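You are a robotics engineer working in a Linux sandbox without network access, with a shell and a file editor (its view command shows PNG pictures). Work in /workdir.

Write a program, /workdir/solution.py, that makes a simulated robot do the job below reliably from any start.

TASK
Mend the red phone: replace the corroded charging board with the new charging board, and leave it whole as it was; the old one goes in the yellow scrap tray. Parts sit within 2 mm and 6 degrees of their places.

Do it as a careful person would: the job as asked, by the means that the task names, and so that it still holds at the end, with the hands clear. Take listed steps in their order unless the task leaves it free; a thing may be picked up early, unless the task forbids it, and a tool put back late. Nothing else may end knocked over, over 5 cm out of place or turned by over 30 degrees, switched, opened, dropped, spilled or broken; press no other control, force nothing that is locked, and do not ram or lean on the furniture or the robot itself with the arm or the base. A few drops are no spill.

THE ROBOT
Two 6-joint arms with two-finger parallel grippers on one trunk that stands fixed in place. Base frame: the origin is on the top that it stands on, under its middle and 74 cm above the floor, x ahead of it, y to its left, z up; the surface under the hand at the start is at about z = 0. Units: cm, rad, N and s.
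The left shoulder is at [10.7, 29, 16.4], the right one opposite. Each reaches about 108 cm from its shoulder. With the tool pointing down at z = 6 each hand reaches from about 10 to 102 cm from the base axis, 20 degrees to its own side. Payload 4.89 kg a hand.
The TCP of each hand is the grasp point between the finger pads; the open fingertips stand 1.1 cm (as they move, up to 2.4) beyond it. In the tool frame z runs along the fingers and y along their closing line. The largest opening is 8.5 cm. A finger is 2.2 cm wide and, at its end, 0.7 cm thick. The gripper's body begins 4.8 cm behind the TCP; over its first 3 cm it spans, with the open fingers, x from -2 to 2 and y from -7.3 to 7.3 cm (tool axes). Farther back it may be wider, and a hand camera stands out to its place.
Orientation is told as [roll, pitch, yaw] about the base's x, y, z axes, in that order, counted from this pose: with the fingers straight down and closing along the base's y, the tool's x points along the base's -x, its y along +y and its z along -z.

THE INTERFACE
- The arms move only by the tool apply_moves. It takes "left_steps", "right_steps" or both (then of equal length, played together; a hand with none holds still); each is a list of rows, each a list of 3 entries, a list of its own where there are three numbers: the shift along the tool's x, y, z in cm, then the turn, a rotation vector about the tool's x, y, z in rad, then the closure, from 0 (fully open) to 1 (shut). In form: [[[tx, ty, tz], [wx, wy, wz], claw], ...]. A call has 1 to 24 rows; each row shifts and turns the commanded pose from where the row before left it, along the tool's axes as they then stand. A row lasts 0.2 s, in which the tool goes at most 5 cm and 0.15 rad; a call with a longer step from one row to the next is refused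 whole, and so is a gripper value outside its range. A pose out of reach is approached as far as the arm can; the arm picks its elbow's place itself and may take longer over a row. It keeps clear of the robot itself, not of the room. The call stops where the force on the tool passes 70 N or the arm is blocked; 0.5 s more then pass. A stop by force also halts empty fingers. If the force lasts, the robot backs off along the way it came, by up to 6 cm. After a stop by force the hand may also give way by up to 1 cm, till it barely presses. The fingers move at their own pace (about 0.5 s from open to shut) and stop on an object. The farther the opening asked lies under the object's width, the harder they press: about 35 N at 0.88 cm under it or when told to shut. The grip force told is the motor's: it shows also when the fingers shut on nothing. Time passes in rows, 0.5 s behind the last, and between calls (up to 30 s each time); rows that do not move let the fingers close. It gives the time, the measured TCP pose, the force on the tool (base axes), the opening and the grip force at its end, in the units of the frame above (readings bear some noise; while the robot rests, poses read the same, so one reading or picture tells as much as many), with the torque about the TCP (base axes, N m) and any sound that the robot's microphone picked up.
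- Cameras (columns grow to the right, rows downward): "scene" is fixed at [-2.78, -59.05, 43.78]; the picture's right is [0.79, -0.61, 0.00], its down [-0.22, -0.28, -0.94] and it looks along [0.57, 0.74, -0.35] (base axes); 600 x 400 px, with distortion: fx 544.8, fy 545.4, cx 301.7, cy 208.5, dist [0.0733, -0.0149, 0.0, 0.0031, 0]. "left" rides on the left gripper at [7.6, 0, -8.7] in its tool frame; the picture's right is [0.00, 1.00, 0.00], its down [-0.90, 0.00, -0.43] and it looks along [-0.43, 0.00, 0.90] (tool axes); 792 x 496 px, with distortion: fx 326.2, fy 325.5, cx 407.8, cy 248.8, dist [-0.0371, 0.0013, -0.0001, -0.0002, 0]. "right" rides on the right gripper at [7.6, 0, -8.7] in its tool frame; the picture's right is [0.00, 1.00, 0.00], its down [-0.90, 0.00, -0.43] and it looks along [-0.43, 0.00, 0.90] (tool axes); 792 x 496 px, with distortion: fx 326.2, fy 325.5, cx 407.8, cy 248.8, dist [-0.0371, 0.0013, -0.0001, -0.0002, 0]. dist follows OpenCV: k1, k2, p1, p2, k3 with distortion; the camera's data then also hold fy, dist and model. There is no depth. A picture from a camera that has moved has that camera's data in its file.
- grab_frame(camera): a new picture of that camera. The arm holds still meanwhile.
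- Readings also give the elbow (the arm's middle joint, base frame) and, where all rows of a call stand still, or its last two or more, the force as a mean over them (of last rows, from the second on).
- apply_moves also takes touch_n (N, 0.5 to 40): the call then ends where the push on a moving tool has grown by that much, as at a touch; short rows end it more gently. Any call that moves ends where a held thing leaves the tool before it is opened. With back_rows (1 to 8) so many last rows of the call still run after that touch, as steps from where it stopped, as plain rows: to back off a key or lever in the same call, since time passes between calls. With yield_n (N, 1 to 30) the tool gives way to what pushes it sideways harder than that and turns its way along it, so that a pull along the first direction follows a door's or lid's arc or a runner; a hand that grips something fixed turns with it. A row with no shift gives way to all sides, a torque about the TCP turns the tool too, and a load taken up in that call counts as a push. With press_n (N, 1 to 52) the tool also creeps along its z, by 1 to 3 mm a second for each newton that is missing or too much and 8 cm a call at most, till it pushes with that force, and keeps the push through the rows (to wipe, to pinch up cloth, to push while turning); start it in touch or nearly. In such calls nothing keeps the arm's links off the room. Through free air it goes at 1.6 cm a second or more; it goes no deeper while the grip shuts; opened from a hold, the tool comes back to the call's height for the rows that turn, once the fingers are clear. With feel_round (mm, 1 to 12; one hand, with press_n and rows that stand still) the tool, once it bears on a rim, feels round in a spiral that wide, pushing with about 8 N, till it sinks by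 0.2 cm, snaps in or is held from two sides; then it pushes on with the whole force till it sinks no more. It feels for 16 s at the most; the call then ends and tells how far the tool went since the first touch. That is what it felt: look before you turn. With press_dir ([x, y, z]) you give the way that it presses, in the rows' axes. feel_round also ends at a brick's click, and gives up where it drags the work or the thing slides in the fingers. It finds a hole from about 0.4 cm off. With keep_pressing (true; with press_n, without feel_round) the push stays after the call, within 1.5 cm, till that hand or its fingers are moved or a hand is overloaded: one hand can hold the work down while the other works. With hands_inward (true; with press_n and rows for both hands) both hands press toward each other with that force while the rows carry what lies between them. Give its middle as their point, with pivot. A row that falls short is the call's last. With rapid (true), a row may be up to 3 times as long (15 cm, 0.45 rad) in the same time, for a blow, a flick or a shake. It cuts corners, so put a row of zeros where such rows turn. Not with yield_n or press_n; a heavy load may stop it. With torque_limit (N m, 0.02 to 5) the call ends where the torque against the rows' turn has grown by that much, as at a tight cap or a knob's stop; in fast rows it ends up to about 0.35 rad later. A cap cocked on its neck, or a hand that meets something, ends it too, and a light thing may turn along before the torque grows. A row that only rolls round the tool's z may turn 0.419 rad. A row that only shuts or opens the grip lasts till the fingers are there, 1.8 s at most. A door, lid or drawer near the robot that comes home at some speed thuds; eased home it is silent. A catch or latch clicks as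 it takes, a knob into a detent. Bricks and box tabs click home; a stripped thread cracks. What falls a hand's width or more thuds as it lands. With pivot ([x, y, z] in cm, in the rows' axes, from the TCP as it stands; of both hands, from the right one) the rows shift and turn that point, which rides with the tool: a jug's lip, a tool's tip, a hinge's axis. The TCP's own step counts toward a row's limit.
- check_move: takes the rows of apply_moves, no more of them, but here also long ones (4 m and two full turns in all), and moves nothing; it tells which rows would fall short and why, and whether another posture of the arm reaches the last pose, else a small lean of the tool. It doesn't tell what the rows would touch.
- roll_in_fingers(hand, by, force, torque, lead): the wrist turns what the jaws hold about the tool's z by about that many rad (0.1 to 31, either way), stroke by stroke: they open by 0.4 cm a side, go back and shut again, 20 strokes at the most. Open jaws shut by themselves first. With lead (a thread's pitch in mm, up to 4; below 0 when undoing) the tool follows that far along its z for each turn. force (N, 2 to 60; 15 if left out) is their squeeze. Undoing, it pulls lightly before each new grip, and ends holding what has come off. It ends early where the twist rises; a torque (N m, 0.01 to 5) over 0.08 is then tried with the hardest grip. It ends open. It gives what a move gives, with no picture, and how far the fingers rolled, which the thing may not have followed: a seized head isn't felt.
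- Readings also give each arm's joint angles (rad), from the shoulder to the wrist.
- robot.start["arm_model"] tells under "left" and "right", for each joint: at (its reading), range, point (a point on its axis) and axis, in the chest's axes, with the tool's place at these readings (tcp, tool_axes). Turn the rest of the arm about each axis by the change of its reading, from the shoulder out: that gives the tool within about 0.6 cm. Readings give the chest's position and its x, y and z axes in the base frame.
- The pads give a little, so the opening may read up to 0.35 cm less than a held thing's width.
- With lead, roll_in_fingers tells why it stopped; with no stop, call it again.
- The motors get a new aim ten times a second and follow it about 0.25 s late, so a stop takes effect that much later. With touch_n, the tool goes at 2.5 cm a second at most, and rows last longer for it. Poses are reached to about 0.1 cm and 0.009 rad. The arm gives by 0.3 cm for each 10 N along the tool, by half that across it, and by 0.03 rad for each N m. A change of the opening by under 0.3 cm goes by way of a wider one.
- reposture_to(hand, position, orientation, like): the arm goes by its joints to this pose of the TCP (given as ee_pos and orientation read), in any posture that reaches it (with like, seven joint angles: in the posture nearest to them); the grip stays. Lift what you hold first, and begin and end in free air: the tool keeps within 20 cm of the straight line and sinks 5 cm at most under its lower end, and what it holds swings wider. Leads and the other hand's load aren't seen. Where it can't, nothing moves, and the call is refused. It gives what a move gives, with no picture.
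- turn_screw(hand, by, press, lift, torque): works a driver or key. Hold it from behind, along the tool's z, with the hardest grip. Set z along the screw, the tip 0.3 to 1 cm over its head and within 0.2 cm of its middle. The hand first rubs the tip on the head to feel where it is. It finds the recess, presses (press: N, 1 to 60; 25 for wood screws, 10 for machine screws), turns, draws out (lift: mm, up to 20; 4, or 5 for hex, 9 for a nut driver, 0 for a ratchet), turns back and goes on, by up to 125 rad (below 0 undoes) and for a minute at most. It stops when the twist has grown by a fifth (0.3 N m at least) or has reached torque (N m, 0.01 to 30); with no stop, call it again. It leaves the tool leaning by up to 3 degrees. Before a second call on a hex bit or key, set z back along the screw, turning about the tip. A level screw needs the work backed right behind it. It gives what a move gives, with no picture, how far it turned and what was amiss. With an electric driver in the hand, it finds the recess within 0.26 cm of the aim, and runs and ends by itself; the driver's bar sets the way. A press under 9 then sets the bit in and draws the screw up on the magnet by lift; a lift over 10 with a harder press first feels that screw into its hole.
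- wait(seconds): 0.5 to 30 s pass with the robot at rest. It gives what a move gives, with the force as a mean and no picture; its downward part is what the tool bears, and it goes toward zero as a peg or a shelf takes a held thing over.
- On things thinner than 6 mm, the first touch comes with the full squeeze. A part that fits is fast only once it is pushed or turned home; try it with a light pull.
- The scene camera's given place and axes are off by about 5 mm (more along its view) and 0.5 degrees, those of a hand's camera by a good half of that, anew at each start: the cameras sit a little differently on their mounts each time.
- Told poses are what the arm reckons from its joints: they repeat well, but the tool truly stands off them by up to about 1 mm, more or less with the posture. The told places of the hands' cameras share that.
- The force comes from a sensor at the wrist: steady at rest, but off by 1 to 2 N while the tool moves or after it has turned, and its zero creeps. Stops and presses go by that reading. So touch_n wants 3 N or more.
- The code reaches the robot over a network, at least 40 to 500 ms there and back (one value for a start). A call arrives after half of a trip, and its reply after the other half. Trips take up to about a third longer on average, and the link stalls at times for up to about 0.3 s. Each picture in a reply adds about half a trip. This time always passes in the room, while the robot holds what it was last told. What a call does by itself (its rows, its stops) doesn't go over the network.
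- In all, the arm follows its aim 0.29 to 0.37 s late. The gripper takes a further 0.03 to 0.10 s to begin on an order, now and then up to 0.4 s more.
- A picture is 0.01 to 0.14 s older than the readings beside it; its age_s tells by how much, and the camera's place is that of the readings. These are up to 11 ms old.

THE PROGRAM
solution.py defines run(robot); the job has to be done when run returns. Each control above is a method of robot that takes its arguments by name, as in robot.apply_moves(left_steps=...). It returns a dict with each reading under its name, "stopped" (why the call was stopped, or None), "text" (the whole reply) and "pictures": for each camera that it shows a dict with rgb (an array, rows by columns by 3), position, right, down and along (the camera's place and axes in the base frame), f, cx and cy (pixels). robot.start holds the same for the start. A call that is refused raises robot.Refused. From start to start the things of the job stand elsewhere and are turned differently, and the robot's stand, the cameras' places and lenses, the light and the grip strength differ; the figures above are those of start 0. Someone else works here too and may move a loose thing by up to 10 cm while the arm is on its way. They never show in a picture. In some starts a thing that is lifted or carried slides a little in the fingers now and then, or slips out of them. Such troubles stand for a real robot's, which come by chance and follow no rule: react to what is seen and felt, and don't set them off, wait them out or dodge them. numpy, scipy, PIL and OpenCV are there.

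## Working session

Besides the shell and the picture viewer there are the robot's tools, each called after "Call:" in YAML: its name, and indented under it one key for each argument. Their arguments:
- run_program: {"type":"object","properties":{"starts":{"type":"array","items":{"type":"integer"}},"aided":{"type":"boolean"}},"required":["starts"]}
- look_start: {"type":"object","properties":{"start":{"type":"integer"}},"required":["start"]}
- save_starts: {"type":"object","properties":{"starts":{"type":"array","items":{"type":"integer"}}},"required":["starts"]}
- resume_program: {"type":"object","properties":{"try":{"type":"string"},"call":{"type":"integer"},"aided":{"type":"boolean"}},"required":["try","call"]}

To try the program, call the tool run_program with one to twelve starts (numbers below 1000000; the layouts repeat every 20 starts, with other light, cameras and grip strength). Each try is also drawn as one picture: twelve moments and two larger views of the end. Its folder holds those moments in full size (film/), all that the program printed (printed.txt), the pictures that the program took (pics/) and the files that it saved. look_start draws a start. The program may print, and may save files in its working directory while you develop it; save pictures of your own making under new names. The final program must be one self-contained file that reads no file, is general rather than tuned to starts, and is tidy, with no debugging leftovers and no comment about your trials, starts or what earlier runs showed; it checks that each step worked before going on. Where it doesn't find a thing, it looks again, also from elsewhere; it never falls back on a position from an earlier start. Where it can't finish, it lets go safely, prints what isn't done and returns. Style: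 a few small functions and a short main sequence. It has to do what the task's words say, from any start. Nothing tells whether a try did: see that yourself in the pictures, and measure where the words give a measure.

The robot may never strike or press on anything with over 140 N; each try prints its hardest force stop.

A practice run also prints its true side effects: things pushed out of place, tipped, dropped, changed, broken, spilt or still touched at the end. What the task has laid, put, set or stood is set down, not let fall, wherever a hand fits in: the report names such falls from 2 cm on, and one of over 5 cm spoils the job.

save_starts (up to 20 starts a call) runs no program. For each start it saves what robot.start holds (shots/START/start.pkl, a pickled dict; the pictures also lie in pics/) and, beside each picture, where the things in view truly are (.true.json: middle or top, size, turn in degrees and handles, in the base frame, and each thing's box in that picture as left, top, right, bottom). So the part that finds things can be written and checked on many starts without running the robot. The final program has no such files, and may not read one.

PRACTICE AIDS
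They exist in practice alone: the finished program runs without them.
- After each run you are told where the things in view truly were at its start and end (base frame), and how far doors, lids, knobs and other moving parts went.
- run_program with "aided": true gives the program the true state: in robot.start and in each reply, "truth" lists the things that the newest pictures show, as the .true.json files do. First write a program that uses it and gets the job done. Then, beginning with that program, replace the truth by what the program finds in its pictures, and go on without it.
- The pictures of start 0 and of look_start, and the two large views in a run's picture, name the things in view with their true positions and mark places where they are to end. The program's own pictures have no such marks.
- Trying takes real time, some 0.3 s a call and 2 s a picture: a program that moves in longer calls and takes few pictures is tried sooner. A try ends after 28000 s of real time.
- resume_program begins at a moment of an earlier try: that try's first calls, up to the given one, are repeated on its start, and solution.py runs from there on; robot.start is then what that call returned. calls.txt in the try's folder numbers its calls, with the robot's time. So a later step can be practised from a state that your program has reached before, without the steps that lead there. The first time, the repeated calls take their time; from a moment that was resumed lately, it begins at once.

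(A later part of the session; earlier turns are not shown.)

```bash
cd /workdir && ls dev && wc -l dev/main.py dev/main_v2.py && cat dev/main.py | sed -n 1,480p
```

```text
ba.py
ba1.pkl
ba1.py
ba2.py
dbg.py
drop.py
e1.py
e10.py
e11.py
e12.py
e2.py
e3.py
e4.py
e5.py
e6.py
e7.py
e8.py
e9.py
fl.py
flexdrop.py
flexturn.py
leaf0.png
leaf1.png
leaf2.png
leaf3.png
leaf4.png
leaf5.png
lib.py
main.py
main_v1.py
main_v2.py
new0.png
new1.png
o.png
o2.png
scenes0.png
scenes1.png
sum.py
t1.py
t10.py
t11.py
t12.py
t13.py
t2.py
t3.py
t4.py
t5.py
t6.py
t7.py
t8.py
t9.py
top0.png
top1.png
top2.png
v1.py
v2.py
vis.py
  906 dev/main.py
  830 dev/main_v2.py
 1736 total
"""Mend the red phone: swap its corroded charging board for the new one.

The right hand does the work. Its camera finds each part by fitting a model of the part's top face
to the pictures. The parts over the board are laid on the mat, and go back to where they were seen.
The left hand only helps to turn the flex strip right side up, should it fall and roll over.

Lengths are in cm and poses are 4 x 4 matrices. A part's frame lies in the middle of its top face,
x across the phone, y toward the charging port, z up. The hand's frame lies at the TCP, x along
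the closing line, y away from the camera, z up the fingers.
"""
import re
from contextlib import suppress

import cv2
import numpy as np
from numpy.linalg import inv, norm
from scipy.spatial.transform import Rotation

MAT = 0.78          # height of the mat's face
CLEAR = 4.4         # height that clears all that lies on the mat while the phone is open
PLAY = 0.7          # how much wider than a part the fingers open
LEAN = 0.4          # how far the hand may lean to grip a part that lies aslant
SLOP = np.array([0.07, 0.07, 0.07, 0.008, 0.008, 0.008])        # how far off its aim the free hand may rest
BENCH = np.array([(20, -30), (46, 44)])                         # the corners of the area that is searched
HANDY = np.array([(31, -24), (60, 42)])                         # those of the area that is in easy reach
TRIES = 16

TOOL_AXES = np.array([[0., -1, 0], [-1, 0, 0], [0, 0, -1]])     # hand axes <-> tool axes
CORNERS = np.array([(1, 1, 1), (1, -1, 1), (-1, 1, 1), (-1, -1, 1)])
MAT_RGB = np.array([63, 98, 73], np.float32)
COLOURS = {         # share of red, share of green, brightness
    'mat': (0.27, 0.42, 78), 'green': (0.23, 0.46, 68), 'red': (0.53, 0.24, 88),
    'yellow': (0.47, 0.375, 105), 'orange': (0.51, 0.33, 100), 'dark': (0.333, 0.333, 45),
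    'silver': (0.333, 0.333, 135),
}

# How far a fit may shift and turn a pose: x, y, z, and about x, y, z.
FREE = (1, 1, 1, 0.1, 0.1, 0.2)
LEVEL = (1, 1, 0.5, 0.004, 0.004, 0.2)
SLIDING = (1, 1, 1e-4, 1e-5, 1e-5, 0.2)
FIRM = (0.05, 0.03, 0.03, 0.004, 0.004, 0.01)
SLID = (0.1, 0.5, 0.3, 0.05, 0.01, 0.02)
MOUNT = (0.3, 0.3, 0.3, 0.006, 0.006, 0.006)


class Mishap(Exception):
    """A step did not work, and may be tried again."""


class Stuck(Exception):
    """The job cannot be finished."""


# ---------------------------------------------------------------- poses

def pose(x=0.0, y=0.0, z=0.0, roll=0.0, pitch=0.0, yaw=0.0):
    m = np.eye(4)
    m[:3, :3] = Rotation.from_euler('xyz', [roll, pitch, yaw]).as_matrix()
    m[:3, 3] = x, y, z
    return m


def numbers(m):
    return np.r_[m[:3, 3], Rotation.from_matrix(m[:3, :3]).as_euler('xyz')]


def between(a, b):
    """Pose b as seen from pose a, in six numbers."""
    return numbers(inv(a) @ b)


def tilt(m):
    return np.arccos(min(m[2, 2], 1))


def upright(m, lean=0.0):
    """A pose turned about its origin till it leans by no more than an angle."""
    axis, turned = np.cross(m[:3, 2], (0, 0, 1)), m.copy()
    back = Rotation.from_rotvec(max(tilt(m) - lean, 0) * axis / (norm(axis) + 1e-12))
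    turned[:3, :3] = back.as_matrix() @ m[:3, :3]
    return turned


def raised(m, dz):
    return pose(z=dz) @ m


def placed(m, points):
    return np.asarray(points) @ m[:3, :3].T + m[:3, 3]


def fingertip(gap):
    """How far the fingertips stand beyond the TCP at an opening."""
    return np.sqrt(5.749 ** 2 - (gap / 2 - 0.55) ** 2) - 3.3


# ---------------------------------------------------------------- the parts

class Patch:
    """A rectangle of one colour on a part's top; a disc if only one half size is given."""

    def __init__(self, colour, x, y, half_x, half_y=None, z=0.0, sharp=True):
        self.colour, self.middle, self.sharp = colour, np.array([x, y, z]), sharp
        self.round, self.half = half_y is None, np.array([half_x, half_y or half_x])

    def covers(self, points, margin):
        d = abs(points - self.middle)[:, :2]
        return norm(d, axis=1) < self.half[0] + margin if self.round else (d < self.half + margin).all(1)

    def rim(self):
        """Rows of x, y, z and the angle of the outward normal."""
        if self.round:
            a = np.linspace(0, 2 * np.pi, int(np.clip(20 * self.half[0], 8, 28)), endpoint=False)
            rows = np.c_[self.half * np.c_[np.cos(a), np.sin(a)], 0 * a, a]
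        else:
            xs, ys = (np.linspace(0.13 - h, h - 0.13, int(np.clip(6 * h, 3, 14))) for h in self.half)
            rows = np.array([(s * self.half[0], y, 0, np.arctan2(0, s)) for s in (1, -1) for y in ys]
                            + [(x, s * self.half[1], 0, s * np.pi / 2) for s in (1, -1) for x in xs])
        return rows + np.r_[self.middle, 0]

    def inside(self):
        xs, ys = (np.linspace(-h, h, int(np.clip(2.5 * h, 1, 5)) + 2)[1:-1] for h in self.half)
        points = self.middle + [(x, y, 0) for x in xs for y in ys]
        return points[self.covers(points, -0.1)]


class Part:
    """A thing's looks and build, and what is known of where it is.

    patches: its top face, later patches lying over earlier ones. height: from top to underside.
    seat: its y and z in the holder's frame. entry: how far it goes down over its pins or rim.
    grips: the y, turn and width of the grip for fitting it, and of one for when that is blocked.
    depth: how far under its top the fingertips go. presses: the y and z where it is pressed home.
    """

    def __init__(self, name, patches, height, seat=None, entry=None, grips=(), depth=None,
                 presses=((0, 0),), two_way=False, corroded=None, rolls=False):
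        self.name, self.height, self.entry, self.grips, self.depth = name, height, entry, grips, depth
        self.presses, self.two_way, self.corroded, self.rolls = presses, two_way, corroded, rolls
        self.place = seat and pose(0, *seat)
        self.half = np.max([abs(p.middle[:2]) + p.half for p in patches], axis=0)
        self.pose, self.known, self.rolled, self.parking, self.missed_grips = None, False, False, None, 0

        def open_to_view(rows, index):
            for patch in patches[index + 1:]:
                rows = rows[~patch.covers(rows[:, :3], 0.12)]
            return rows

        rims = [(p.colour, open_to_view(p.rim(), i)) for i, p in enumerate(patches) if p.sharp]
        rows = np.vstack([r for _, r in rims])
        self.rim, self.facing = rows[:, :3], rows[:, 3]
        self.rim_colours = np.vstack([np.tile(COLOURS[c], (len(r), 1)) for c, r in rims])
        spots = [(p.colour, open_to_view(p.inside(), i)) for i, p in enumerate(patches) if p.colour]
        self.spots = {c: np.vstack([s for k, s in spots if k == c]) for c, s in spots if len(s)}

    def fingertips(self, choice=0):
        """Where the fingertips go for a grip, in the part's frame, and the width there."""
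        y, turn, width = self.grips[choice % 2]
        return pose(0, y, -self.depth, yaw=turn + np.pi * (choice // 2)), width

    def best_grip(self):
        """The grip whose closing line lies more nearly level; after a missed grip, the next one."""
        usual, other = (abs((self.pose @ self.fingertips(i)[0])[2, 0]) for i in (0, 1))
        return int(usual > other + 0.15) + self.missed_grips


def pair(colour, x, *rest):
    return [Patch(colour, x, *rest), Patch(colour, -x, *rest)]


def charging_board(name, marks, corroded):
    patches = [Patch('green', 0, 0, 2.6, 1.4), Patch('dark', 0, -0.9, 0.475, 0.28),
               *pair('yellow', 1.7, -0.745, 0.312, 0.365), *marks]
    return Part(name, patches, 0.4, (6.1, 1.39), 1.0, ((0, 0, 5.2), (0, -np.pi / 2, 2.8)), 0.38, corroded=corroded)


def make_parts():
    """The phone's holder, the parts that lie over the board from the top down, the boards and the tray."""
    across = -np.pi / 2
    holder = Part('phone holder', [Patch('silver', 0, 0, 5.78, 10.97), Patch(None, 0, 0, 4.4, 10, sharp=False),
                                   *pair('silver', 5.2, 0, 0.3, 10, 0, False)], 1.0, two_way=True)
    shell = Part('back shell', [Patch('red', 0, 0, 3.89, 8.07), Patch('dark', 0, 0.45, 1.2, 3, z=0.6, sharp=False),
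                                Patch('dark', 2.33, -6.58, 0.48), Patch('dark', 0.84, -6.58, 0.48)],
                 1.65, (0, 2.32), 1.3, ((0.4, 0, 2.0), (0.4, across, 6.0)), -0.15, presses=((0.4, 1.25),))
    coil = Part('coil', [Patch('dark', 0, 0, 2.84, 3.5), Patch('orange', 0, 0, 1.995), Patch('dark', 0, 0, 0.79)],
                1.0, (0.4, 1.96), 1.0, ((0, 0, 5.7), (0, across, 7.0)), 0.8, two_way=True)
    cover = Part('connector cover', [Patch('silver', 0, 0, 2.195, 0.9), *pair('dark', 1.6, 0, 0.205)],
                 0.7, (-4.7, 2.07), 0.6, ((0.2, 0, 4.4), (0, across, 1.8)), 0.6, two_way=True)
    speaker = Part('speaker', [Patch('dark', 0, 0, 2.79, 1.55), Patch('silver', 0, 0.48, 0.855, 0.74),
                               *pair('dark', 1.9, 0.55, 0.19)],
                   0.7, (6.05, 2.03), 0.6, ((0, 0, 5.6), (0, across, 3.1)), 0.6)
    flex = Part('flex strip', [Patch('orange', 0, 0, 0.61, 4.6, z=-0.42), Patch('silver', 0, 4.89, 0.625, 0.49),
                               Patch('silver', 0, -4.89, 0.625, 0.49)],
                0.8, (0.265, 1.85), 0.3, ((4.85, 0, 1.28), (-4.85, 0, 1.28)), 0.42,
                presses=((4.89, 0), (-4.89, 0)), two_way=True, rolls=True)
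    old = charging_board('corroded board', [Patch(None, 0, 0.5, 2.4, 0.01, sharp=False)], True)
    new = charging_board('new board', [*pair('dark', 1.9, 0.5, 0.19), Patch('silver', 0, 1.085, 0.4, 0.28)], False)
    tray = Part('scrap tray', [Patch('yellow', 0, 0, 6, 4.5)], 2.2, two_way=True)
    return holder, [shell, coil, cover, speaker, flex], old, new, tray


# ---------------------------------------------------------------- seeing

def likeness(rgb, colour):
    """From 0 to 1: how much each pixel looks like a colour of COLOURS."""
    red, green, bright = np.moveaxis(np.asarray(colour, np.float32), -1, 0)
    total = rgb.sum(-1) + 12
    off = (((rgb[..., 0] + 4) / total - red) / 0.06) ** 2 + (((rgb[..., 1] + 4) / total - green) / 0.045) ** 2
    return np.exp(-0.5 * (off + (np.log(np.maximum(total, 1) / 3 / bright) / 0.5) ** 2))


def camera_pose(picture):
    m = np.eye(4)
    m[:3] = np.c_[picture['right'], picture['down'], picture['along'], picture['position']]
    return m


class View:
    """A picture of the hand's camera, its colours balanced on the green mat."""

    def __init__(self, hand, picture):
        self.hand, self.picture = hand, picture
        self.at, self.gap, self.held, self.hold = hand.pose, hand.gap, hand.held, hand.hold
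        rgb = cv2.GaussianBlur(picture['rgb'].astype(np.float32), (0, 0), 0.7)
        r, g, b = np.moveaxis(rgb, -1, 0)
        green = (g > 0.6 * (r + b)) & (g > 1.1 * r) & (g > 35)
        self.rgb = rgb * (MAT_RGB / np.median(rgb[green], axis=0) if green.mean() > 0.02 else 1)

    def pixels(self, points, tweak=np.eye(4)):
        p = self.picture
        x, y, z = np.moveaxis(placed(inv(self.at @ self.hand.mount @ tweak), points), -1, 0)
        x, y = (np.clip(c / np.maximum(z, 0.1), -2, 2) for c in (x, y))
        k1, k2, p1, p2, k3 = p['dist']
        r = x * x + y * y
        bend = 1 + r * (k1 + r * (k2 + r * k3))
        u = x * bend + 2 * p1 * x * y + p2 * (r + 2 * x * x)
        v = y * bend + 2 * p2 * x * y + p1 * (r + 2 * y * y)
        return np.stack([p['f'] * u + p['cx'], p['fy'] * v + p['cy']], -1)

    def colours(self, pixels):
        return cv2.remap(self.rgb, pixels.astype(np.float32), None, cv2.INTER_LINEAR)

    def sees(self, points):
        """Which points are in the picture, and neither behind the fingers nor under what they hold."""
        pixels, eye = self.pixels(points), self.hand.mount[:3, 3]
        framed = ((pixels > 4) & (pixels < np.array(self.rgb.shape[1::-1]) - (5, 30))).all(-1)
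        x, y, z = np.moveaxis(placed(inv(self.at), points) - eye, -1, 0)
        y, z = np.maximum(y, 1e-3), np.minimum(z, -1e-3)
        enters = (-1.25 - eye[1]) / y
        leaves = np.minimum(np.minimum((1.1 - eye[1]) / y, (-fingertip(self.gap) - 0.1 - eye[2]) / z), 1)
        seen = framed & ((leaves < enters) | (abs(eye[0] + x * leaves) < self.gap / 2 - 0.1))
        if self.held:
            eye, points = placed(inv(self.hold), eye), placed(inv(self.at @ self.hold), points)
            crossing = eye + (points - eye) * eye[2] / (eye[2] - points[..., 2:])
            seen &= (points[..., 2] > -2) | (abs(crossing[..., :2]) > self.held.half + 0.3).any(-1)
        return seen

    def from_above(self, frame, radius, scale):
        """The x-y plane of a frame as a square picture, black where it is not seen."""
        steps = np.arange(-int(radius * scale), int(radius * scale) + 1) / scale
        x, y = np.meshgrid(steps, steps, indexing='ij')
        points = placed(frame, np.stack([x, y, 0 * x], -1))
        return self.colours(self.pixels(points)) * self.sees(points)[..., None], steps

    def edges(self, part, at, reach):
        """For each point of a part's rim: the likeliest edge within reach pixels, its normal, its weight."""
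        points = placed(at, part.rim)
        outward = np.c_[np.cos(part.facing), np.sin(part.facing), 0 * part.facing]
        pixels = self.pixels(points)
        along = self.pixels(placed(at, part.rim + 0.01 * np.cross((0, 0, 1), outward))) - pixels
        along /= norm(along, axis=1, keepdims=True) + 1e-9
        normal = along[:, ::-1] * (-1, 1)
        s = np.arange(-reach - 2, reach + 2.1, 0.25)
        line = pixels[:, None] + s[:, None] * normal[:, None]
        rgb = np.mean([self.colours(line + side * along[:, None]) for side in (-1.5, -0.5, 0.5, 1.5)], axis=0)
        step, s = norm(rgb[:, 10:-6] - rgb[:, 6:-10], axis=2), s[8:-8]
        step = cv2.GaussianBlur(step, (5, 1), 1)
        like = likeness(rgb, part.rim_colours[:, None])
        peak = (step >= np.roll(step, 1, 1)) & (step > np.roll(step, -1, 1)) & (abs(s) < reach)
        merit = peak * np.sqrt(step) * (0.15 + like[:, :-16] * (1 - 0.6 * like[:, 16:])) * np.exp(-(s / reach) ** 2)
        i, k = np.arange(len(points)), np.clip(merit.argmax(1), 1, len(s) - 2)
        a, b, c = step[i, k - 1], step[i, k], step[i, k + 1]
        shift = s[k] + np.clip(0.125 * (a - c) / np.minimum(a - 2 * b + c, -1e-6), -0.2, 0.2)
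        weight = np.clip((b - 2) / 8, 0, 1) * peak.any(1) * self.sees(points)
        return pixels + shift[:, None] * normal, normal, weight

    def shows(self, part, at):
        """From 0 to 1: how well the picture agrees with the part lying at a pose."""
        seen = self.sees(placed(at, part.rim))
        if seen.mean() < 0.3:
            return 0.0
        marks, _, weight = self.edges(part, at, 3)
        on_edge = weight * np.exp(-0.5 * norm(marks - self.pixels(placed(at, part.rim)), axis=1) ** 2)
        colours = [self.match(placed(at, spots), colour) for colour, spots in part.spots.items()]
        if part.corroded is not None and part.corroded != self.shows_corrosion(at):
            return 0.0
        return on_edge[seen].mean() * np.mean(colours) ** 0.5

    def match(self, points, colour):
        seen = points[self.sees(points)]
        return likeness(self.colours(self.pixels(seen[None])), COLOURS[colour]).mean() if len(seen) else 0.7

    def shows_corrosion(self, at):
        """Whether a board is spotted to both sides of its port, where a sound one is plain green."""
        points = np.array([(s * x, y, 0) for s in (1, -1) for x in np.linspace(0.65, 1.45, 6)
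                           for y in np.linspace(0.6, 1.2, 5)])
        rgb = self.colours(self.pixels(placed(at, points)[None]))[0]
        return bool(np.mean(rgb[:, 0] > 0.86 * rgb[:, 1]) > 0.5)

    def shows_plugs(self, strip, at):
        """Whether the strip's ends show the dark plugs of its underside."""
        ends = placed(at, [(0, y, z) for y, z in strip.presses])
        return self.match(ends, 'dark') > self.match(ends, 'silver')


def fit(part, start, views, slack, reaches=(9, 6, 4, 3, 2, 2)):
    """Moves a pose till the part's rim lies on the edges in the views.

    With twelve slacks, the last six let the camera move on its mount. Gives both poses.
    """
    x, firm = np.zeros(len(slack)), 1 / np.square(slack)

    def misses(x):
        points = placed(start @ pose(*x[:6]), part.rim)
        return np.concatenate([((view.pixels(points, pose(*x[6:])) - marks) * normal).sum(1)
                               for view, (marks, normal, _) in zip(views, found)])

    for reach in reaches:
        found = [view.edges(part, start @ pose(*x[:6]), reach) for view in views]
        slopes = np.array([misses(x + 1e-4 * e) - misses(x) for e in np.eye(len(x))]) / 1e-4
        for softness in (reach / 2, reach / 3, reach / 4):
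            miss = misses(x)
            weight = np.concatenate([w for _, _, w in found]) / (1 + (miss / softness) ** 2)
            x -= np.linalg.solve(slopes * weight @ slopes.T + np.diag(firm), slopes @ (weight * miss) + firm * x)
    return start @ pose(*x[:6]), pose(*x[6:])


def best_fit(part, guesses, views, slack, least=0.4):
    """The fit that the views bear out best, or None if they bear out none."""
    fits = [fit(part, guess, views, slack)[0] for guess in guesses]
    merits = [min(view.shows(part, at) for view in views) for at in fits]
    if not fits or max(merits) < least:
        return None
    return fits[int(np.argmax(merits))]


def around(at, shift=0.25):
    """A pose and some neighbours of it, to start fits from."""
    return [at] + [at @ pose(*(shift * s * e)) for e in np.eye(3)[:2] for s in (1, -1)]


def aslant(part, at):
    """Some tilted neighbours of a pose, to start fits from; none for a thing that is never lifted."""
    return [at @ pose(0, 0, 0, *(0.45 * s * e)) for e in np.eye(2) for s in (1, -1) if part.grips]


def edge_maps(image, count=12):
    """For so many directions of the normal: how near each pixel is to such an edge."""
    smooth = cv2.GaussianBlur(image, (0, 0), 0.6)
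    dx, dy = cv2.Sobel(smooth, -1, 0, 1) / 8, cv2.Sobel(smooth, -1, 1, 0) / 8
    seen = cv2.erode(image.any(-1).astype(np.float32), np.ones((5, 5)))
    size = np.sqrt((dx * dx + dy * dy).sum(-1)) + 1e-3
    maps = [(norm(dx * np.cos(a) + dy * np.sin(a), axis=-1) / size) ** 8 * np.clip(size / 8, 0, 1) * seen
            for a in np.arange(count) * np.pi / count]
    return [cv2.GaussianBlur(m.astype(np.float32), (0, 0), 0.8) for m in maps]


def mat_masks(image):
    """Where a picture shows bare mat, and the mat's whole area with what lies on it."""
    bare = (likeness(cv2.medianBlur(image, 3), COLOURS['mat']) > 0.4).astype(np.uint8)
    bare = cv2.morphologyEx(bare, cv2.MORPH_OPEN, np.ones((3, 3)))
    area = np.zeros_like(bare)
    return bare, cv2.fillConvexPoly(area, cv2.convexHull(cv2.findNonZero(bare)), 1) if bare.any() else area


def search(view, part, centre, radius):
    """Rough poses for a part on or by the mat, within a radius of a point, the likeliest first."""
    size = norm(part.half)
    scale = min(6, 32 / size)
    pad, found = int(size * scale) + 1, []

    def mean_at(maps, points, yaw):
        cells = np.rint(placed(pose(yaw=yaw), points)[:, :2] * scale).astype(int) + pad
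        return sum(m[i:i + len(m) - 2 * pad, j:j + len(m) - 2 * pad] for m, (i, j) in zip(maps, cells)) / len(cells)

    for z in MAT + part.height + np.array([0, 1, 2, 3]):
        image, steps = view.from_above(pose(*centre, z), radius + size, scale)
        edges, steps = edge_maps(image), steps[pad:-pad]
        colours = {c: likeness(image, COLOURS[c]) for c in part.spots}
        best, best_yaw = np.zeros((2, len(steps), len(steps)), np.float32)
        for yaw in np.arange(0, np.pi if part.two_way else 2 * np.pi, 1.8 / (size * scale)):
            bins = np.rint((part.facing + yaw) / np.pi * len(edges)).astype(int) % len(edges)
            score = mean_at([edges[b] for b in bins], part.rim, yaw)
            for colour, spots in part.spots.items():
                score *= (0.05 + mean_at([colours[colour]] * len(spots), spots, yaw)) ** (1 / len(colours))
            best_yaw[score > best] = yaw
            best = np.maximum(best, score)
        by_mat = cv2.dilate(mat_masks(image)[1], np.ones((int(6 * scale),) * 2))[pad:-pad, pad:-pad]
        peaks = best * (best == cv2.dilate(best, np.ones((9, 9)))) * by_mat
        for i, j in zip(*np.unravel_index(np.argsort(-peaks, axis=None)[:3], peaks.shape)):
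            found.append((peaks[i, j], pose(centre[0] + steps[i], centre[1] + steps[j], z, yaw=best_yaw[i, j])))
    level = [at for score, at in sorted(found, key=lambda f: -f[0])[:8] if score > 0]
    return level + [at for best in level[:3] for at in aslant(part, best)]


def free_spots(view, frame, part, scale=3):
    """Points in easy reach where a part, turned like a frame on the mat, has room for itself and the fingers."""
    image, steps = view.from_above(frame, 40, scale)
    bare, area = mat_masks(image)

    def room(mask, half):
        return cv2.erode(mask, np.ones(2 * np.rint(half * scale).astype(int) + 1), borderValue=0)

    elbow_room = np.maximum(part.half + 1.2, (part.grips[0][2] / 2 + 1.6, 0))
    free = room(bare, part.half + 0.3) & room(bare | cv2.dilate(1 - area, np.ones((3, 3))), elbow_room)
    spots = steps[np.argwhere(free)] @ frame[:2, :2].T + frame[:2, 3]
    return spots[(spots == np.clip(spots, *HANDY)).all(1)]


# ---------------------------------------------------------------- the hand

class Hand:
    def __init__(self, robot, side):
        self.robot, self.side = robot, side
        self.held = self.hold = None        # the part in the fingers, and its pose in the hand's frame
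        self.claw, self.width, self.snapped = 0.0, 0.0, False
        self.note(robot.start, resting=True)
        self.mount = inv(self.pose) @ camera_pose(robot.start['pictures'][side])

    def note(self, reply, resting=False):
        """Takes in a reply's readings and sounds. Tells whether the call was stopped."""
        self.pose = pose(*reply[self.side + '_ee_pos'], *reply[self.side + '_orientation']) @ pose(yaw=-np.pi / 2)
        self.gap = reply[self.side + '_finger_gap']
        self.wrist = reply[self.side + '_joint angles'][-1] * (1 if self.side == 'left' else -1)    # grows with yaw
        stopped = reply.get('stopped') or ''
        if stopped or resting:
            self.aim = self.pose
        for sound in re.findall('snap|pop', str(reply.get('heard'))):
            self.snapped = sound == 'snap'
        if self.held:
            self.held.pose = self.pose @ self.hold
            if self.gap < self.width - 0.7 or 'left the tool' in stopped:
                self.held = None
                raise Mishap('it slipped out of the fingers')
        return bool(stopped)

    def send(self, path, **options):
        """Plays a list of poses, each with a closure. Tells whether the call was stopped."""
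        rows = []
        for goal, claw in path:
            step, self.aim, self.claw = inv(self.aim) @ goal, goal, claw
            turn = Rotation.from_matrix(step[:3, :3]).as_rotvec()
            rows.append([(TOOL_AXES @ step[:3, 3]).tolist(), (TOOL_AXES @ turn).tolist(), float(claw)])
        return self.note(self.robot.apply_moves(**{self.side + '_steps': rows}, **options), 'press_n' in options)

    def move(self, goal, gap=None, step=3.5, **options):
        """Goes straight to a pose, making a large turn the way the wrist can. Tells whether it was stopped."""
        start, claw = numbers(self.aim), self.claw if gap is None else 1 - gap / 8.5
        change = numbers(goal) - start
        change[5] = (change[5] + np.pi) % (2 * np.pi) - np.pi
        if abs(change[5]) > 0.5 and abs(self.wrist + change[5]) > np.pi:
            change[5] -= np.copysign(2 * np.pi, change[5])
        count = int(max(norm(change[:3]) / step, norm(change[3:]) / 0.13)) + 1
        path = [(pose(*(start + change * (i + 1) / count)), claw) for i in range(count)]
        return any(self.send(path[i:i + 24], **options) for i in range(0, count, 24))

    def go(self, goal, gap=None, step=3.5, within=1.5):
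        """A move through free air."""
        stopped = self.move(goal, gap, step)
        self.aim = self.pose @ pose(*np.clip(between(self.pose, self.aim), -SLOP, SLOP))
        if stopped or norm(between(self.pose, goal)[:3]) > within:
            raise Mishap('the arm did not get there')

    def settle(self, goal):
        """Goes to a pose as closely as the motors can."""
        for _ in range(3):
            self.go(goal, step=1.5)
            off = between(self.pose, goal)
            if abs(off[:2]).max() < 0.06 and norm(off[3:]) < 0.02:
                return
```

```bash
cd /workdir && cat dev/main.py | sed -n 481,1000p
```

```text
            self.aim = self.aim @ pose(*(-0.5 * off[:2]))
        if norm(off[:3]) > 0.2 or norm(off[3:]) > 0.05:
            raise Mishap('the arm cannot take up that pose')

    def feel_down(self, goal, beyond, force):
        """Creeps a little beyond a pose, feeling twice for an early touch. Tells how far above the pose it ends."""
        for _ in range(2):
            self.move(goal @ pose(z=-beyond), step=0.11, touch_n=force)
            short = between(goal, self.pose)[2]
            if short < 0.15:
                break
        return short

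    def press(self, force):
        self.send([(self.aim, self.claw)] * 4, press_n=force)

    def fingers(self, *gaps):
        self.send([(self.aim, 1 - gap / 8.5) for gap in gaps])

    def at_height(self, at, height, gap=None):
        """A pose shifted up or down till the lowest of the fingertips and what they hold is at a height."""
        gap = self.gap if gap is None else gap
        corners = CORNERS * (gap / 2 + 0.7, 1.1, -fingertip(gap))
        if self.held:
            corners = np.vstack([corners, placed(self.hold, CORNERS * (*self.held.half, -self.held.height))])
        return raised(at, height - placed(at, corners)[:, 2].min())

    def rise(self):
        """Goes straight up till it clears the things on the mat."""
        goal = self.at_height(self.aim, CLEAR if self.held else CLEAR + 1.5)
        if goal[2, 3] > self.aim[2, 3] + 0.15:
            self.go(goal, step=0.5 if self.held else 1.2)

    def grip(self, part, width):
        self.fingers(width + 0.3, width - 0.1, width - 1.0)
        if abs(self.gap - width) > 0.6:
            self.fingers(width + PLAY)
            raise Mishap('the fingers did not close on it')
        self.held, self.hold, self.width = part, inv(self.pose) @ part.pose, width

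    def release(self):
        self.held = None
        self.fingers(self.width + PLAY)
        self.rise()

    def look(self):
        self.note(self.robot.wait(seconds=0.5))
        return View(self, self.robot.grab_frame(camera=self.side)['pictures'][self.side])

    def stand_over(self, point, height, yaw, back):
        """Brings the camera to a height over the mat, behind a point by a share of that height."""
        eye = pose(*point, MAT + height, yaw=yaw) @ pose(y=-back * height)
        self.go(eye @ pose(*-self.mount[:3, 3]), gap=8.5, step=4.5, within=np.inf)


# ---------------------------------------------------------------- finding

def lookouts(centre):
    """Points and turns to search from: first at a point, then all over the bench."""
    xs, ys = np.linspace(*BENCH[:, 0], 5)[1::2], np.linspace(*BENCH[:, 1], 6)
    grid = sorted(((x, y) for x in xs for y in ys), key=lambda p: norm(centre - p))
    return [(p, yaw) for points in ([centre], grid[:4], grid[4:]) for yaw in (0, -np.pi / 2) for p in points]


def sight(hand, part, point, yaw):
    """Searches one wide view for a part. Gives its pose and two close views that bear it out, or None."""
    hand.stand_over(np.clip(point, *BENCH), 28, yaw, 0.35)
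    view, slack = hand.look(), FREE if part.grips else LEVEL
    rough = best_fit(part, search(view, part, point, 20), [view], slack)
    if rough is None:
        return None
    views = []
    for back in (0.55, 0.15):
        hand.stand_over(np.clip(rough[:2, 3], *BENCH), 17 + 0.6 * norm(part.half), yaw, back)
        views.append(hand.look())
    exact = best_fit(part, [rough] + aslant(part, rough) + search(views[1], part, rough[:2, 3], 2), views, slack)
    return None if exact is None else (exact, views)


def locate(hand, part):
    """Searches for a part, from where it was last thought to be outward. Gives close views of it."""
    for point, yaw in lookouts(part.pose[:2, 3]):
        found = None
        with suppress(Mishap):
            found = sight(hand, part, point, yaw)
        if found:
            at, views = found
            if part.two_way and at[:3, 0] @ part.pose[:3, 0] < 0:
                at = at @ pose(yaw=np.pi)
            part.pose, part.known = upright(at) if tilt(at) < 0.06 else at, True
            part.rolled = part.rolls and (abs(at[2, 0]) > 0.57 or views[1].shows_plugs(part, at))
            return views
    raise Stuck(f'the {part.name} is nowhere to be seen')


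def find(hand, part):
    """A part's pose, searched for if it is not known."""
    if not part.known:
        locate(hand, part)
    return part.pose


def confirm(hand, part, slack=LEVEL, least=0.4):
    """Measures anew a part that should be close to where it is thought to be. Gives the view."""
    view = hand.look()
    found = best_fit(part, around(part.pose), [view], slack, least)
    part.known = found is not None
    if not part.known:
        raise Mishap(f'the {part.name} is not where it was expected')
    part.pose = found
    return view


# ---------------------------------------------------------------- handling

def pick(hand, part):
    """Grips a part by its sides and lifts it clear. Gives the pose in which it lay."""
    tips, width = part.fingertips(part.best_grip())
    gap = width + (PLAY if part.missed_grips < 2 else PLAY / 2)

    def grasp():
        return upright(part.pose @ tips, LEAN) @ pose(z=fingertip(gap))

    hand.go(hand.at_height(grasp(), max(CLEAR + 0.3, part.pose[2, 3] + 1.2), gap), gap)
    confirm(hand, part)
    goal, part.known = grasp(), False
    part.missed_grips += 1
    hand.settle(goal @ pose(z=max(part.depth, 0) + 0.3 + 2 * tilt(part.pose)))
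    short = hand.feel_down(goal, 0.2, 4)
    if short > max(part.depth - 0.25, 0.15):
        raise Mishap('the fingers came down on something')
    hand.move(goal @ pose(z=max(short, -0.05) + 0.07 + fingertip(width) - fingertip(gap)))
    confirm(hand, part)
    lay, part.known = part.pose, False
    hand.grip(part, width)
    part.missed_grips = 0
    hand.rise()
    return lay


def draw_clear(hand, part, holder):
    """Sets the shut fingertips on a part, which levels it, and draws it a little away from the holder."""
    top, part.known = upright(part.pose) @ pose(0, part.grips[part.missed_grips % 2][0], fingertip(0)), False
    outward = np.r_[between(holder.pose, top)[:2] / holder.half ** 2, 0] @ holder.pose[:3, :3].T
    outward /= norm(outward)
    goal = pose(*0.3 * outward) @ top
    hand.go(hand.at_height(goal, max(CLEAR, part.pose[2, 3] + 1.2), 0), gap=0)
    hand.go(raised(goal, 1.2), step=1)
    hand.feel_down(goal, 0.8, 4)
    hand.press(3)
    hand.move(pose(*2 * outward) @ hand.aim, step=0.2, press_n=3)
    hand.rise()


def pinch(hand, part):
    """Grips an end of a part that has rolled over, from straight above, and lifts it clear."""
    middle = part.pose @ pose(z=-part.height / 2)
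    x, y, z = middle[:3, 1]
    part.pose, part.known = pose(*middle[:3, 3], roll=np.arcsin(z), yaw=np.arctan2(-x, y)), False
    goal = part.pose @ part.fingertips(part.missed_grips % 2)[0] @ pose(z=fingertip(2))
    part.missed_grips += 1
    hand.go(hand.at_height(goal, max(CLEAR, middle[2, 3] + 2), 2), gap=2)
    hand.settle(raised(goal, 1.8))
    hand.feel_down(goal, 0.5, 4)
    hand.move(raised(hand.aim, 0.1))
    hand.grip(part, 1.0)
    part.missed_grips = 0
    hand.rise()


def hand_over(giver, taker, point):
    """Passes a pinched part to the other hand, which takes its free end a quarter turn further round."""
    part, middle = giver.held, pose(*point, CLEAR + 2, pitch=np.pi / 4, yaw=-np.pi / 2)
    giver.go(middle @ inv(giver.hold), step=2)
    part.pose = part.pose @ pose(pitch=-np.pi / 2) @ pose(z=part.height / 2)
    goal = part.pose @ pose(0, giver.hold[1, 3], fingertip(1) - 0.7)
    taker.go(goal @ pose(z=6), gap=3.5)
    taker.settle(goal)
    taker.grip(part, 1.0)
    giver.held = None
    giver.fingers(3)
    giver.go(giver.aim @ pose(z=6))
    giver.go(pose(point[0], point[1] - 25, 25, yaw=-np.pi / 2))


def carry(hand, target):
    """Takes the held part to above a pose, as low as clears everything."""
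    hand.go(hand.at_height(target @ inv(hand.hold), CLEAR), step=3)


def set_down(hand, spot):
    """Lowers the held part till it touches the surface at a spot, lets go and looks how it lies."""
    part, goal = hand.held, hand.at_height(spot @ inv(hand.hold), spot[2, 3])
    hand.move(raised(goal, 0.5), step=0.5, touch_n=5)
    if hand.feel_down(goal, 1, 4) > 0.8:
        raise Mishap('something lies where it was to go')
    hand.release()
    part.pose = spot @ pose(z=part.height)
    confirm(hand, part)


def measure_hold(hand):
    """Looks how the held part lies in the fingers, and whether it can be fitted like that."""
    part, view = hand.held, hand.look()
    firm = fit(part, view.at @ hand.hold, [view], FIRM, (3, 2, 2))[0]
    slides = [pose(0, y, z, roll) for y in (0, -0.3, 0.3) for z in (0, -0.25) for roll in (0, -0.1, 0.1)]
    merit = view.shows(part, firm)
    slid = best_fit(part, [view.at @ s @ hand.hold for s in slides], [view], SLID, max(merit + 0.08, 0.4))
    if slid is None and merit < 0.4:
        raise Mishap('it is not seen in the fingers as it was taken')
    hand.hold = inv(view.at) @ (firm if slid is None else slid)
    _, y, z, *turn = between(part.fingertips()[0], inv(hand.hold) @ pose(z=-fingertip(hand.gap)))
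    if abs(y) > 0.5 or norm(turn) > 0.15 or z - 1.1 * abs(turn[0]) < -0.6 * part.entry:
        raise Mishap('it lies askew in the fingers')


def lower_into(hand, seat):
    """Lowers the held part over its pins, trying a little to each side where it stands on them."""
    part, hand.snapped = hand.held, False
    for x, y in ((0, 0), (0, -0.11), (0, 0.11), (0.11, 0), (-0.11, 0)):
        measure_hold(hand)
        goal = seat @ pose(x, y) @ inv(hand.hold)
        hand.settle(raised(goal, part.entry + 0.3))
        short = hand.feel_down(goal, 0.4, 6)
        if short < -0.3:
            raise Mishap('its seat is not there')
        if short < 0.6 * part.entry:
            return hand.snapped or hand.press(12)
        hand.rise()
    raise Mishap('it does not go into its seat')


def press_home(hand, part):
    """Presses on a part with the shut fingertips."""
    for y, z in part.presses:
        goal = part.pose @ pose(0, y, z + fingertip(0))
        hand.go(hand.at_height(goal, max(CLEAR, goal[2, 3] - 1.2), 0), gap=0)
        hand.go(raised(goal, 0.6), step=1)
        hand.feel_down(goal, 0.3, 5)
        hand.press(14)
        hand.rise()


def check_seat(hand, part):
    """Sees that a part lies flat in its seat; all but the board must have been heard to snap in."""
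    seat = part.pose
    hand.go(hand.at_height(seat @ part.fingertips()[0], seat[2, 3] + 3, 8.5), gap=8.5)
    confirm(hand, part, FREE)
    off = abs(between(seat, part.pose))
    part.known = norm(off[:2]) < 0.35 and off[2] + off[3:5] @ part.half[::-1] < 0.4
    if not part.known or not (hand.snapped or part.corroded is False):
        raise Mishap('it does not sit home')


def let_go(hand, height):
    """Sets down what the hand still holds, right where it is, and takes the hand up to a height."""
    with suppress(Mishap):
        if hand.held:
            hand.move(hand.at_height(hand.aim, -0.3), step=0.2, touch_n=4)
            hand.release()
    hand.move(raised(hand.aim, height - hand.aim[2, 3]), step=4.5)


def stand_by(helper):
    """Takes the left hand, empty, out of the right one's way."""
    let_go(helper, 42)
    rest = pose(50, 45, 55, yaw=-np.pi / 2)
    if helper.move(rest, step=4.5) or norm(between(helper.pose, rest)) > 2:
        raise Stuck('the left hand cannot get out of the way')


# ---------------------------------------------------------------- the job

class Job:
    def __init__(self, hand, helper):
        self.hand, self.helper, self.overview = hand, helper, None
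        self.holder, self.stack, self.old, self.new, self.tray = make_parts()

    def steps(self):
        return ([(self.find_phone, self.stack[0]), (self.look_for, self.new), (self.look_for, self.tray)]
                + [(self.take_out, part) for part in self.stack] + [(self.scrap, self.old)]
                + [(self.put_in, part) for part in [self.new] + self.stack[::-1]] + [(self.check_tray, self.old)])

    def persist(self, step, part):
        """Does a step; after a mishap, lays down what the hand holds and does it again."""
        for _ in range(TRIES):
            try:
                self.hand.rise()
                if self.hand.held:
                    self.park()
                return step(part)
            except Mishap as mishap:
                print(f'{part.name}: {mishap}')
        raise Stuck(f'the {part.name} gave trouble {TRIES} times')

    def find_phone(self, shell):
        """Finds the closed phone, and measures on it how the camera sits on its mount."""
        hand, shell.pose = self.hand, pose(*BENCH.mean(0))
        views = locate(hand, shell)
        phone = upright(shell.pose)
        phone[2, 3] = MAT + self.holder.height + shell.place[2, 3]
        for spot in (pose(0, 0, 6, yaw=-1.5), pose(0, 1, 7, roll=0.3), pose(0, 1, 6, yaw=0.9), pose(0, 2, 5)):
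            hand.go(phone @ spot)
            views.append(hand.look())
        for reaches in ((12, 8), (6, 4), (3, 2), (2,)):
            phone, tweak = fit(shell, phone, views, SLIDING + MOUNT, reaches)
            hand.mount = hand.mount @ tweak
        if min(view.shows(shell, phone) for view in views) < 0.4:
            raise Mishap('the views of the phone do not agree')
        self.holder.pose, self.holder.known, shell.pose = phone @ inv(shell.place), True, None

    def look_for(self, part):
        part.pose = pose(BENCH[:, 0].mean(), self.holder.pose[1, 3] - 25, yaw=-1)
        locate(self.hand, part)

    def survey(self):
        """Measures the holder, which slides easily: from a height that shows the mat round it, then closely.

        Less of it need be in sight after a search, since a fallen part may lie across it.
        """
        least = 0.7 if self.holder.known else 0.35
        at = upright(find(self.hand, self.holder))
        at[2, 3] = MAT + self.holder.height
        self.holder.pose = at
        self.hand.stand_over(at[:2, 3], 30, numbers(at)[5], 0.45)
        self.overview = confirm(self.hand, self.holder, SLIDING, least)
        self.hand.stand_over(at[:2, 3], 18, numbers(at)[5], 0.52)
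        confirm(self.hand, self.holder, SLIDING, least - 0.1)

    def choose_parking(self, part):
        """Notes for a part a free spot of the mat nearby, other than the one it is over."""
        spot = raised(self.holder.pose, -self.holder.height)
        spots = free_spots(self.overview, spot, part)
        if not len(spots):
            raise Stuck(f'there is no room on the mat for the {part.name}')
        ways = norm(spots - part.pose[:2, 3], axis=1)
        spot[:2, 3] = spots[np.where(ways > 6, ways, np.inf).argmin()]
        part.parking = spot

    def lift(self, part):
        """Picks a part up. If it has not been touched before, its seat is noted."""
        self.survey()
        seated = part.pose is None
        part.pose = self.holder.pose @ part.place if seated else find(self.hand, part)
        if part.parking is None:
            self.choose_parking(part)
        if part.missed_grips % 3 == 2 or part.rolls and not part.rolled and abs(part.pose[2, 0]) > 0.3:
            draw_clear(self.hand, part, self.holder)
            part.missed_grips += part.missed_grips % 3 == 2
            raise Mishap('the fingers could not get at it, so it was drawn clear')
        if part.rolled:
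            self.turn_over(part)
            raise Mishap('it had rolled over, and was given a quarter turn')
        lay = pick(self.hand, part)
        if seated:
            part.place = upright(inv(self.holder.pose) @ lay)

    def turn_over(self, part):
        """Lays a part that has rolled over on its spot of the mat, rolled on by a quarter turn."""
        pinch(self.hand, part)
        try:
            hand_over(self.hand, self.helper, (self.holder.pose[0, 3] + 2, 0))
            carry(self.helper, part.parking)
        finally:
            stand_by(self.helper)

    def park(self):
        """Lays the held part on its spot of the mat; on another if it has just met something there."""
        part = self.hand.held
        if norm(between(part.parking, part.pose)[:2]) < 1:
            self.choose_parking(part)
        carry(self.hand, part.parking)
        set_down(self.hand, part.parking)

    def take_out(self, part):
        if part.pose is None or tilt(find(self.hand, part)) > 0.06 or part.pose[2, 3] > MAT + part.height + 0.35:
            self.lift(part)
            self.park()

    def in_tray(self, board):
        off = between(find(self.hand, self.tray), find(self.hand, board))
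        return (abs(off[:2]) < self.tray.half - 1).all() and off[2] < -0.9 and tilt(board.pose) < 0.25

    def scrap(self, board):
        if board.pose is not None and self.in_tray(board):
            return
        find(self.hand, self.tray)
        self.lift(board)
        carry(self.hand, upright(self.tray.pose))
        confirm(self.hand, self.tray)
        self.tray.known = False
        set_down(self.hand, upright(self.tray.pose) @ pose(z=-1.8))
        if not self.in_tray(board):
            raise Mishap('it does not lie in the tray')

    def put_in(self, part):
        self.lift(part)
        speaker = self.stack[3]
        seat = self.holder.pose @ (speaker.place @ pose(0, 0.05, -0.64) if part is self.new else part.place)
        carry(self.hand, seat)
        lower_into(self.hand, seat)
        self.hand.release()
        part.pose = seat
        if len(part.presses) > 1 or not self.hand.snapped:
            press_home(self.hand, part)
        check_seat(self.hand, part)

    def check_tray(self, board):
        self.tray.known = board.known = False
        self.scrap(board)


def run(robot):
    hand, helper = Hand(robot, 'right'), Hand(robot, 'left')
    job = Job(hand, helper)
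    steps = job.steps()
    try:
        stand_by(helper)
        while steps:
            job.persist(*steps[0])
            del steps[0]
    except (Stuck, robot.Refused) as trouble:
        print(f'Stopped: {trouble}. Not done:')
        for step, part in steps:
            print(f'  {step.__name__.replace("_", " ")} ({part.name})')
    let_go(hand, 25)
```

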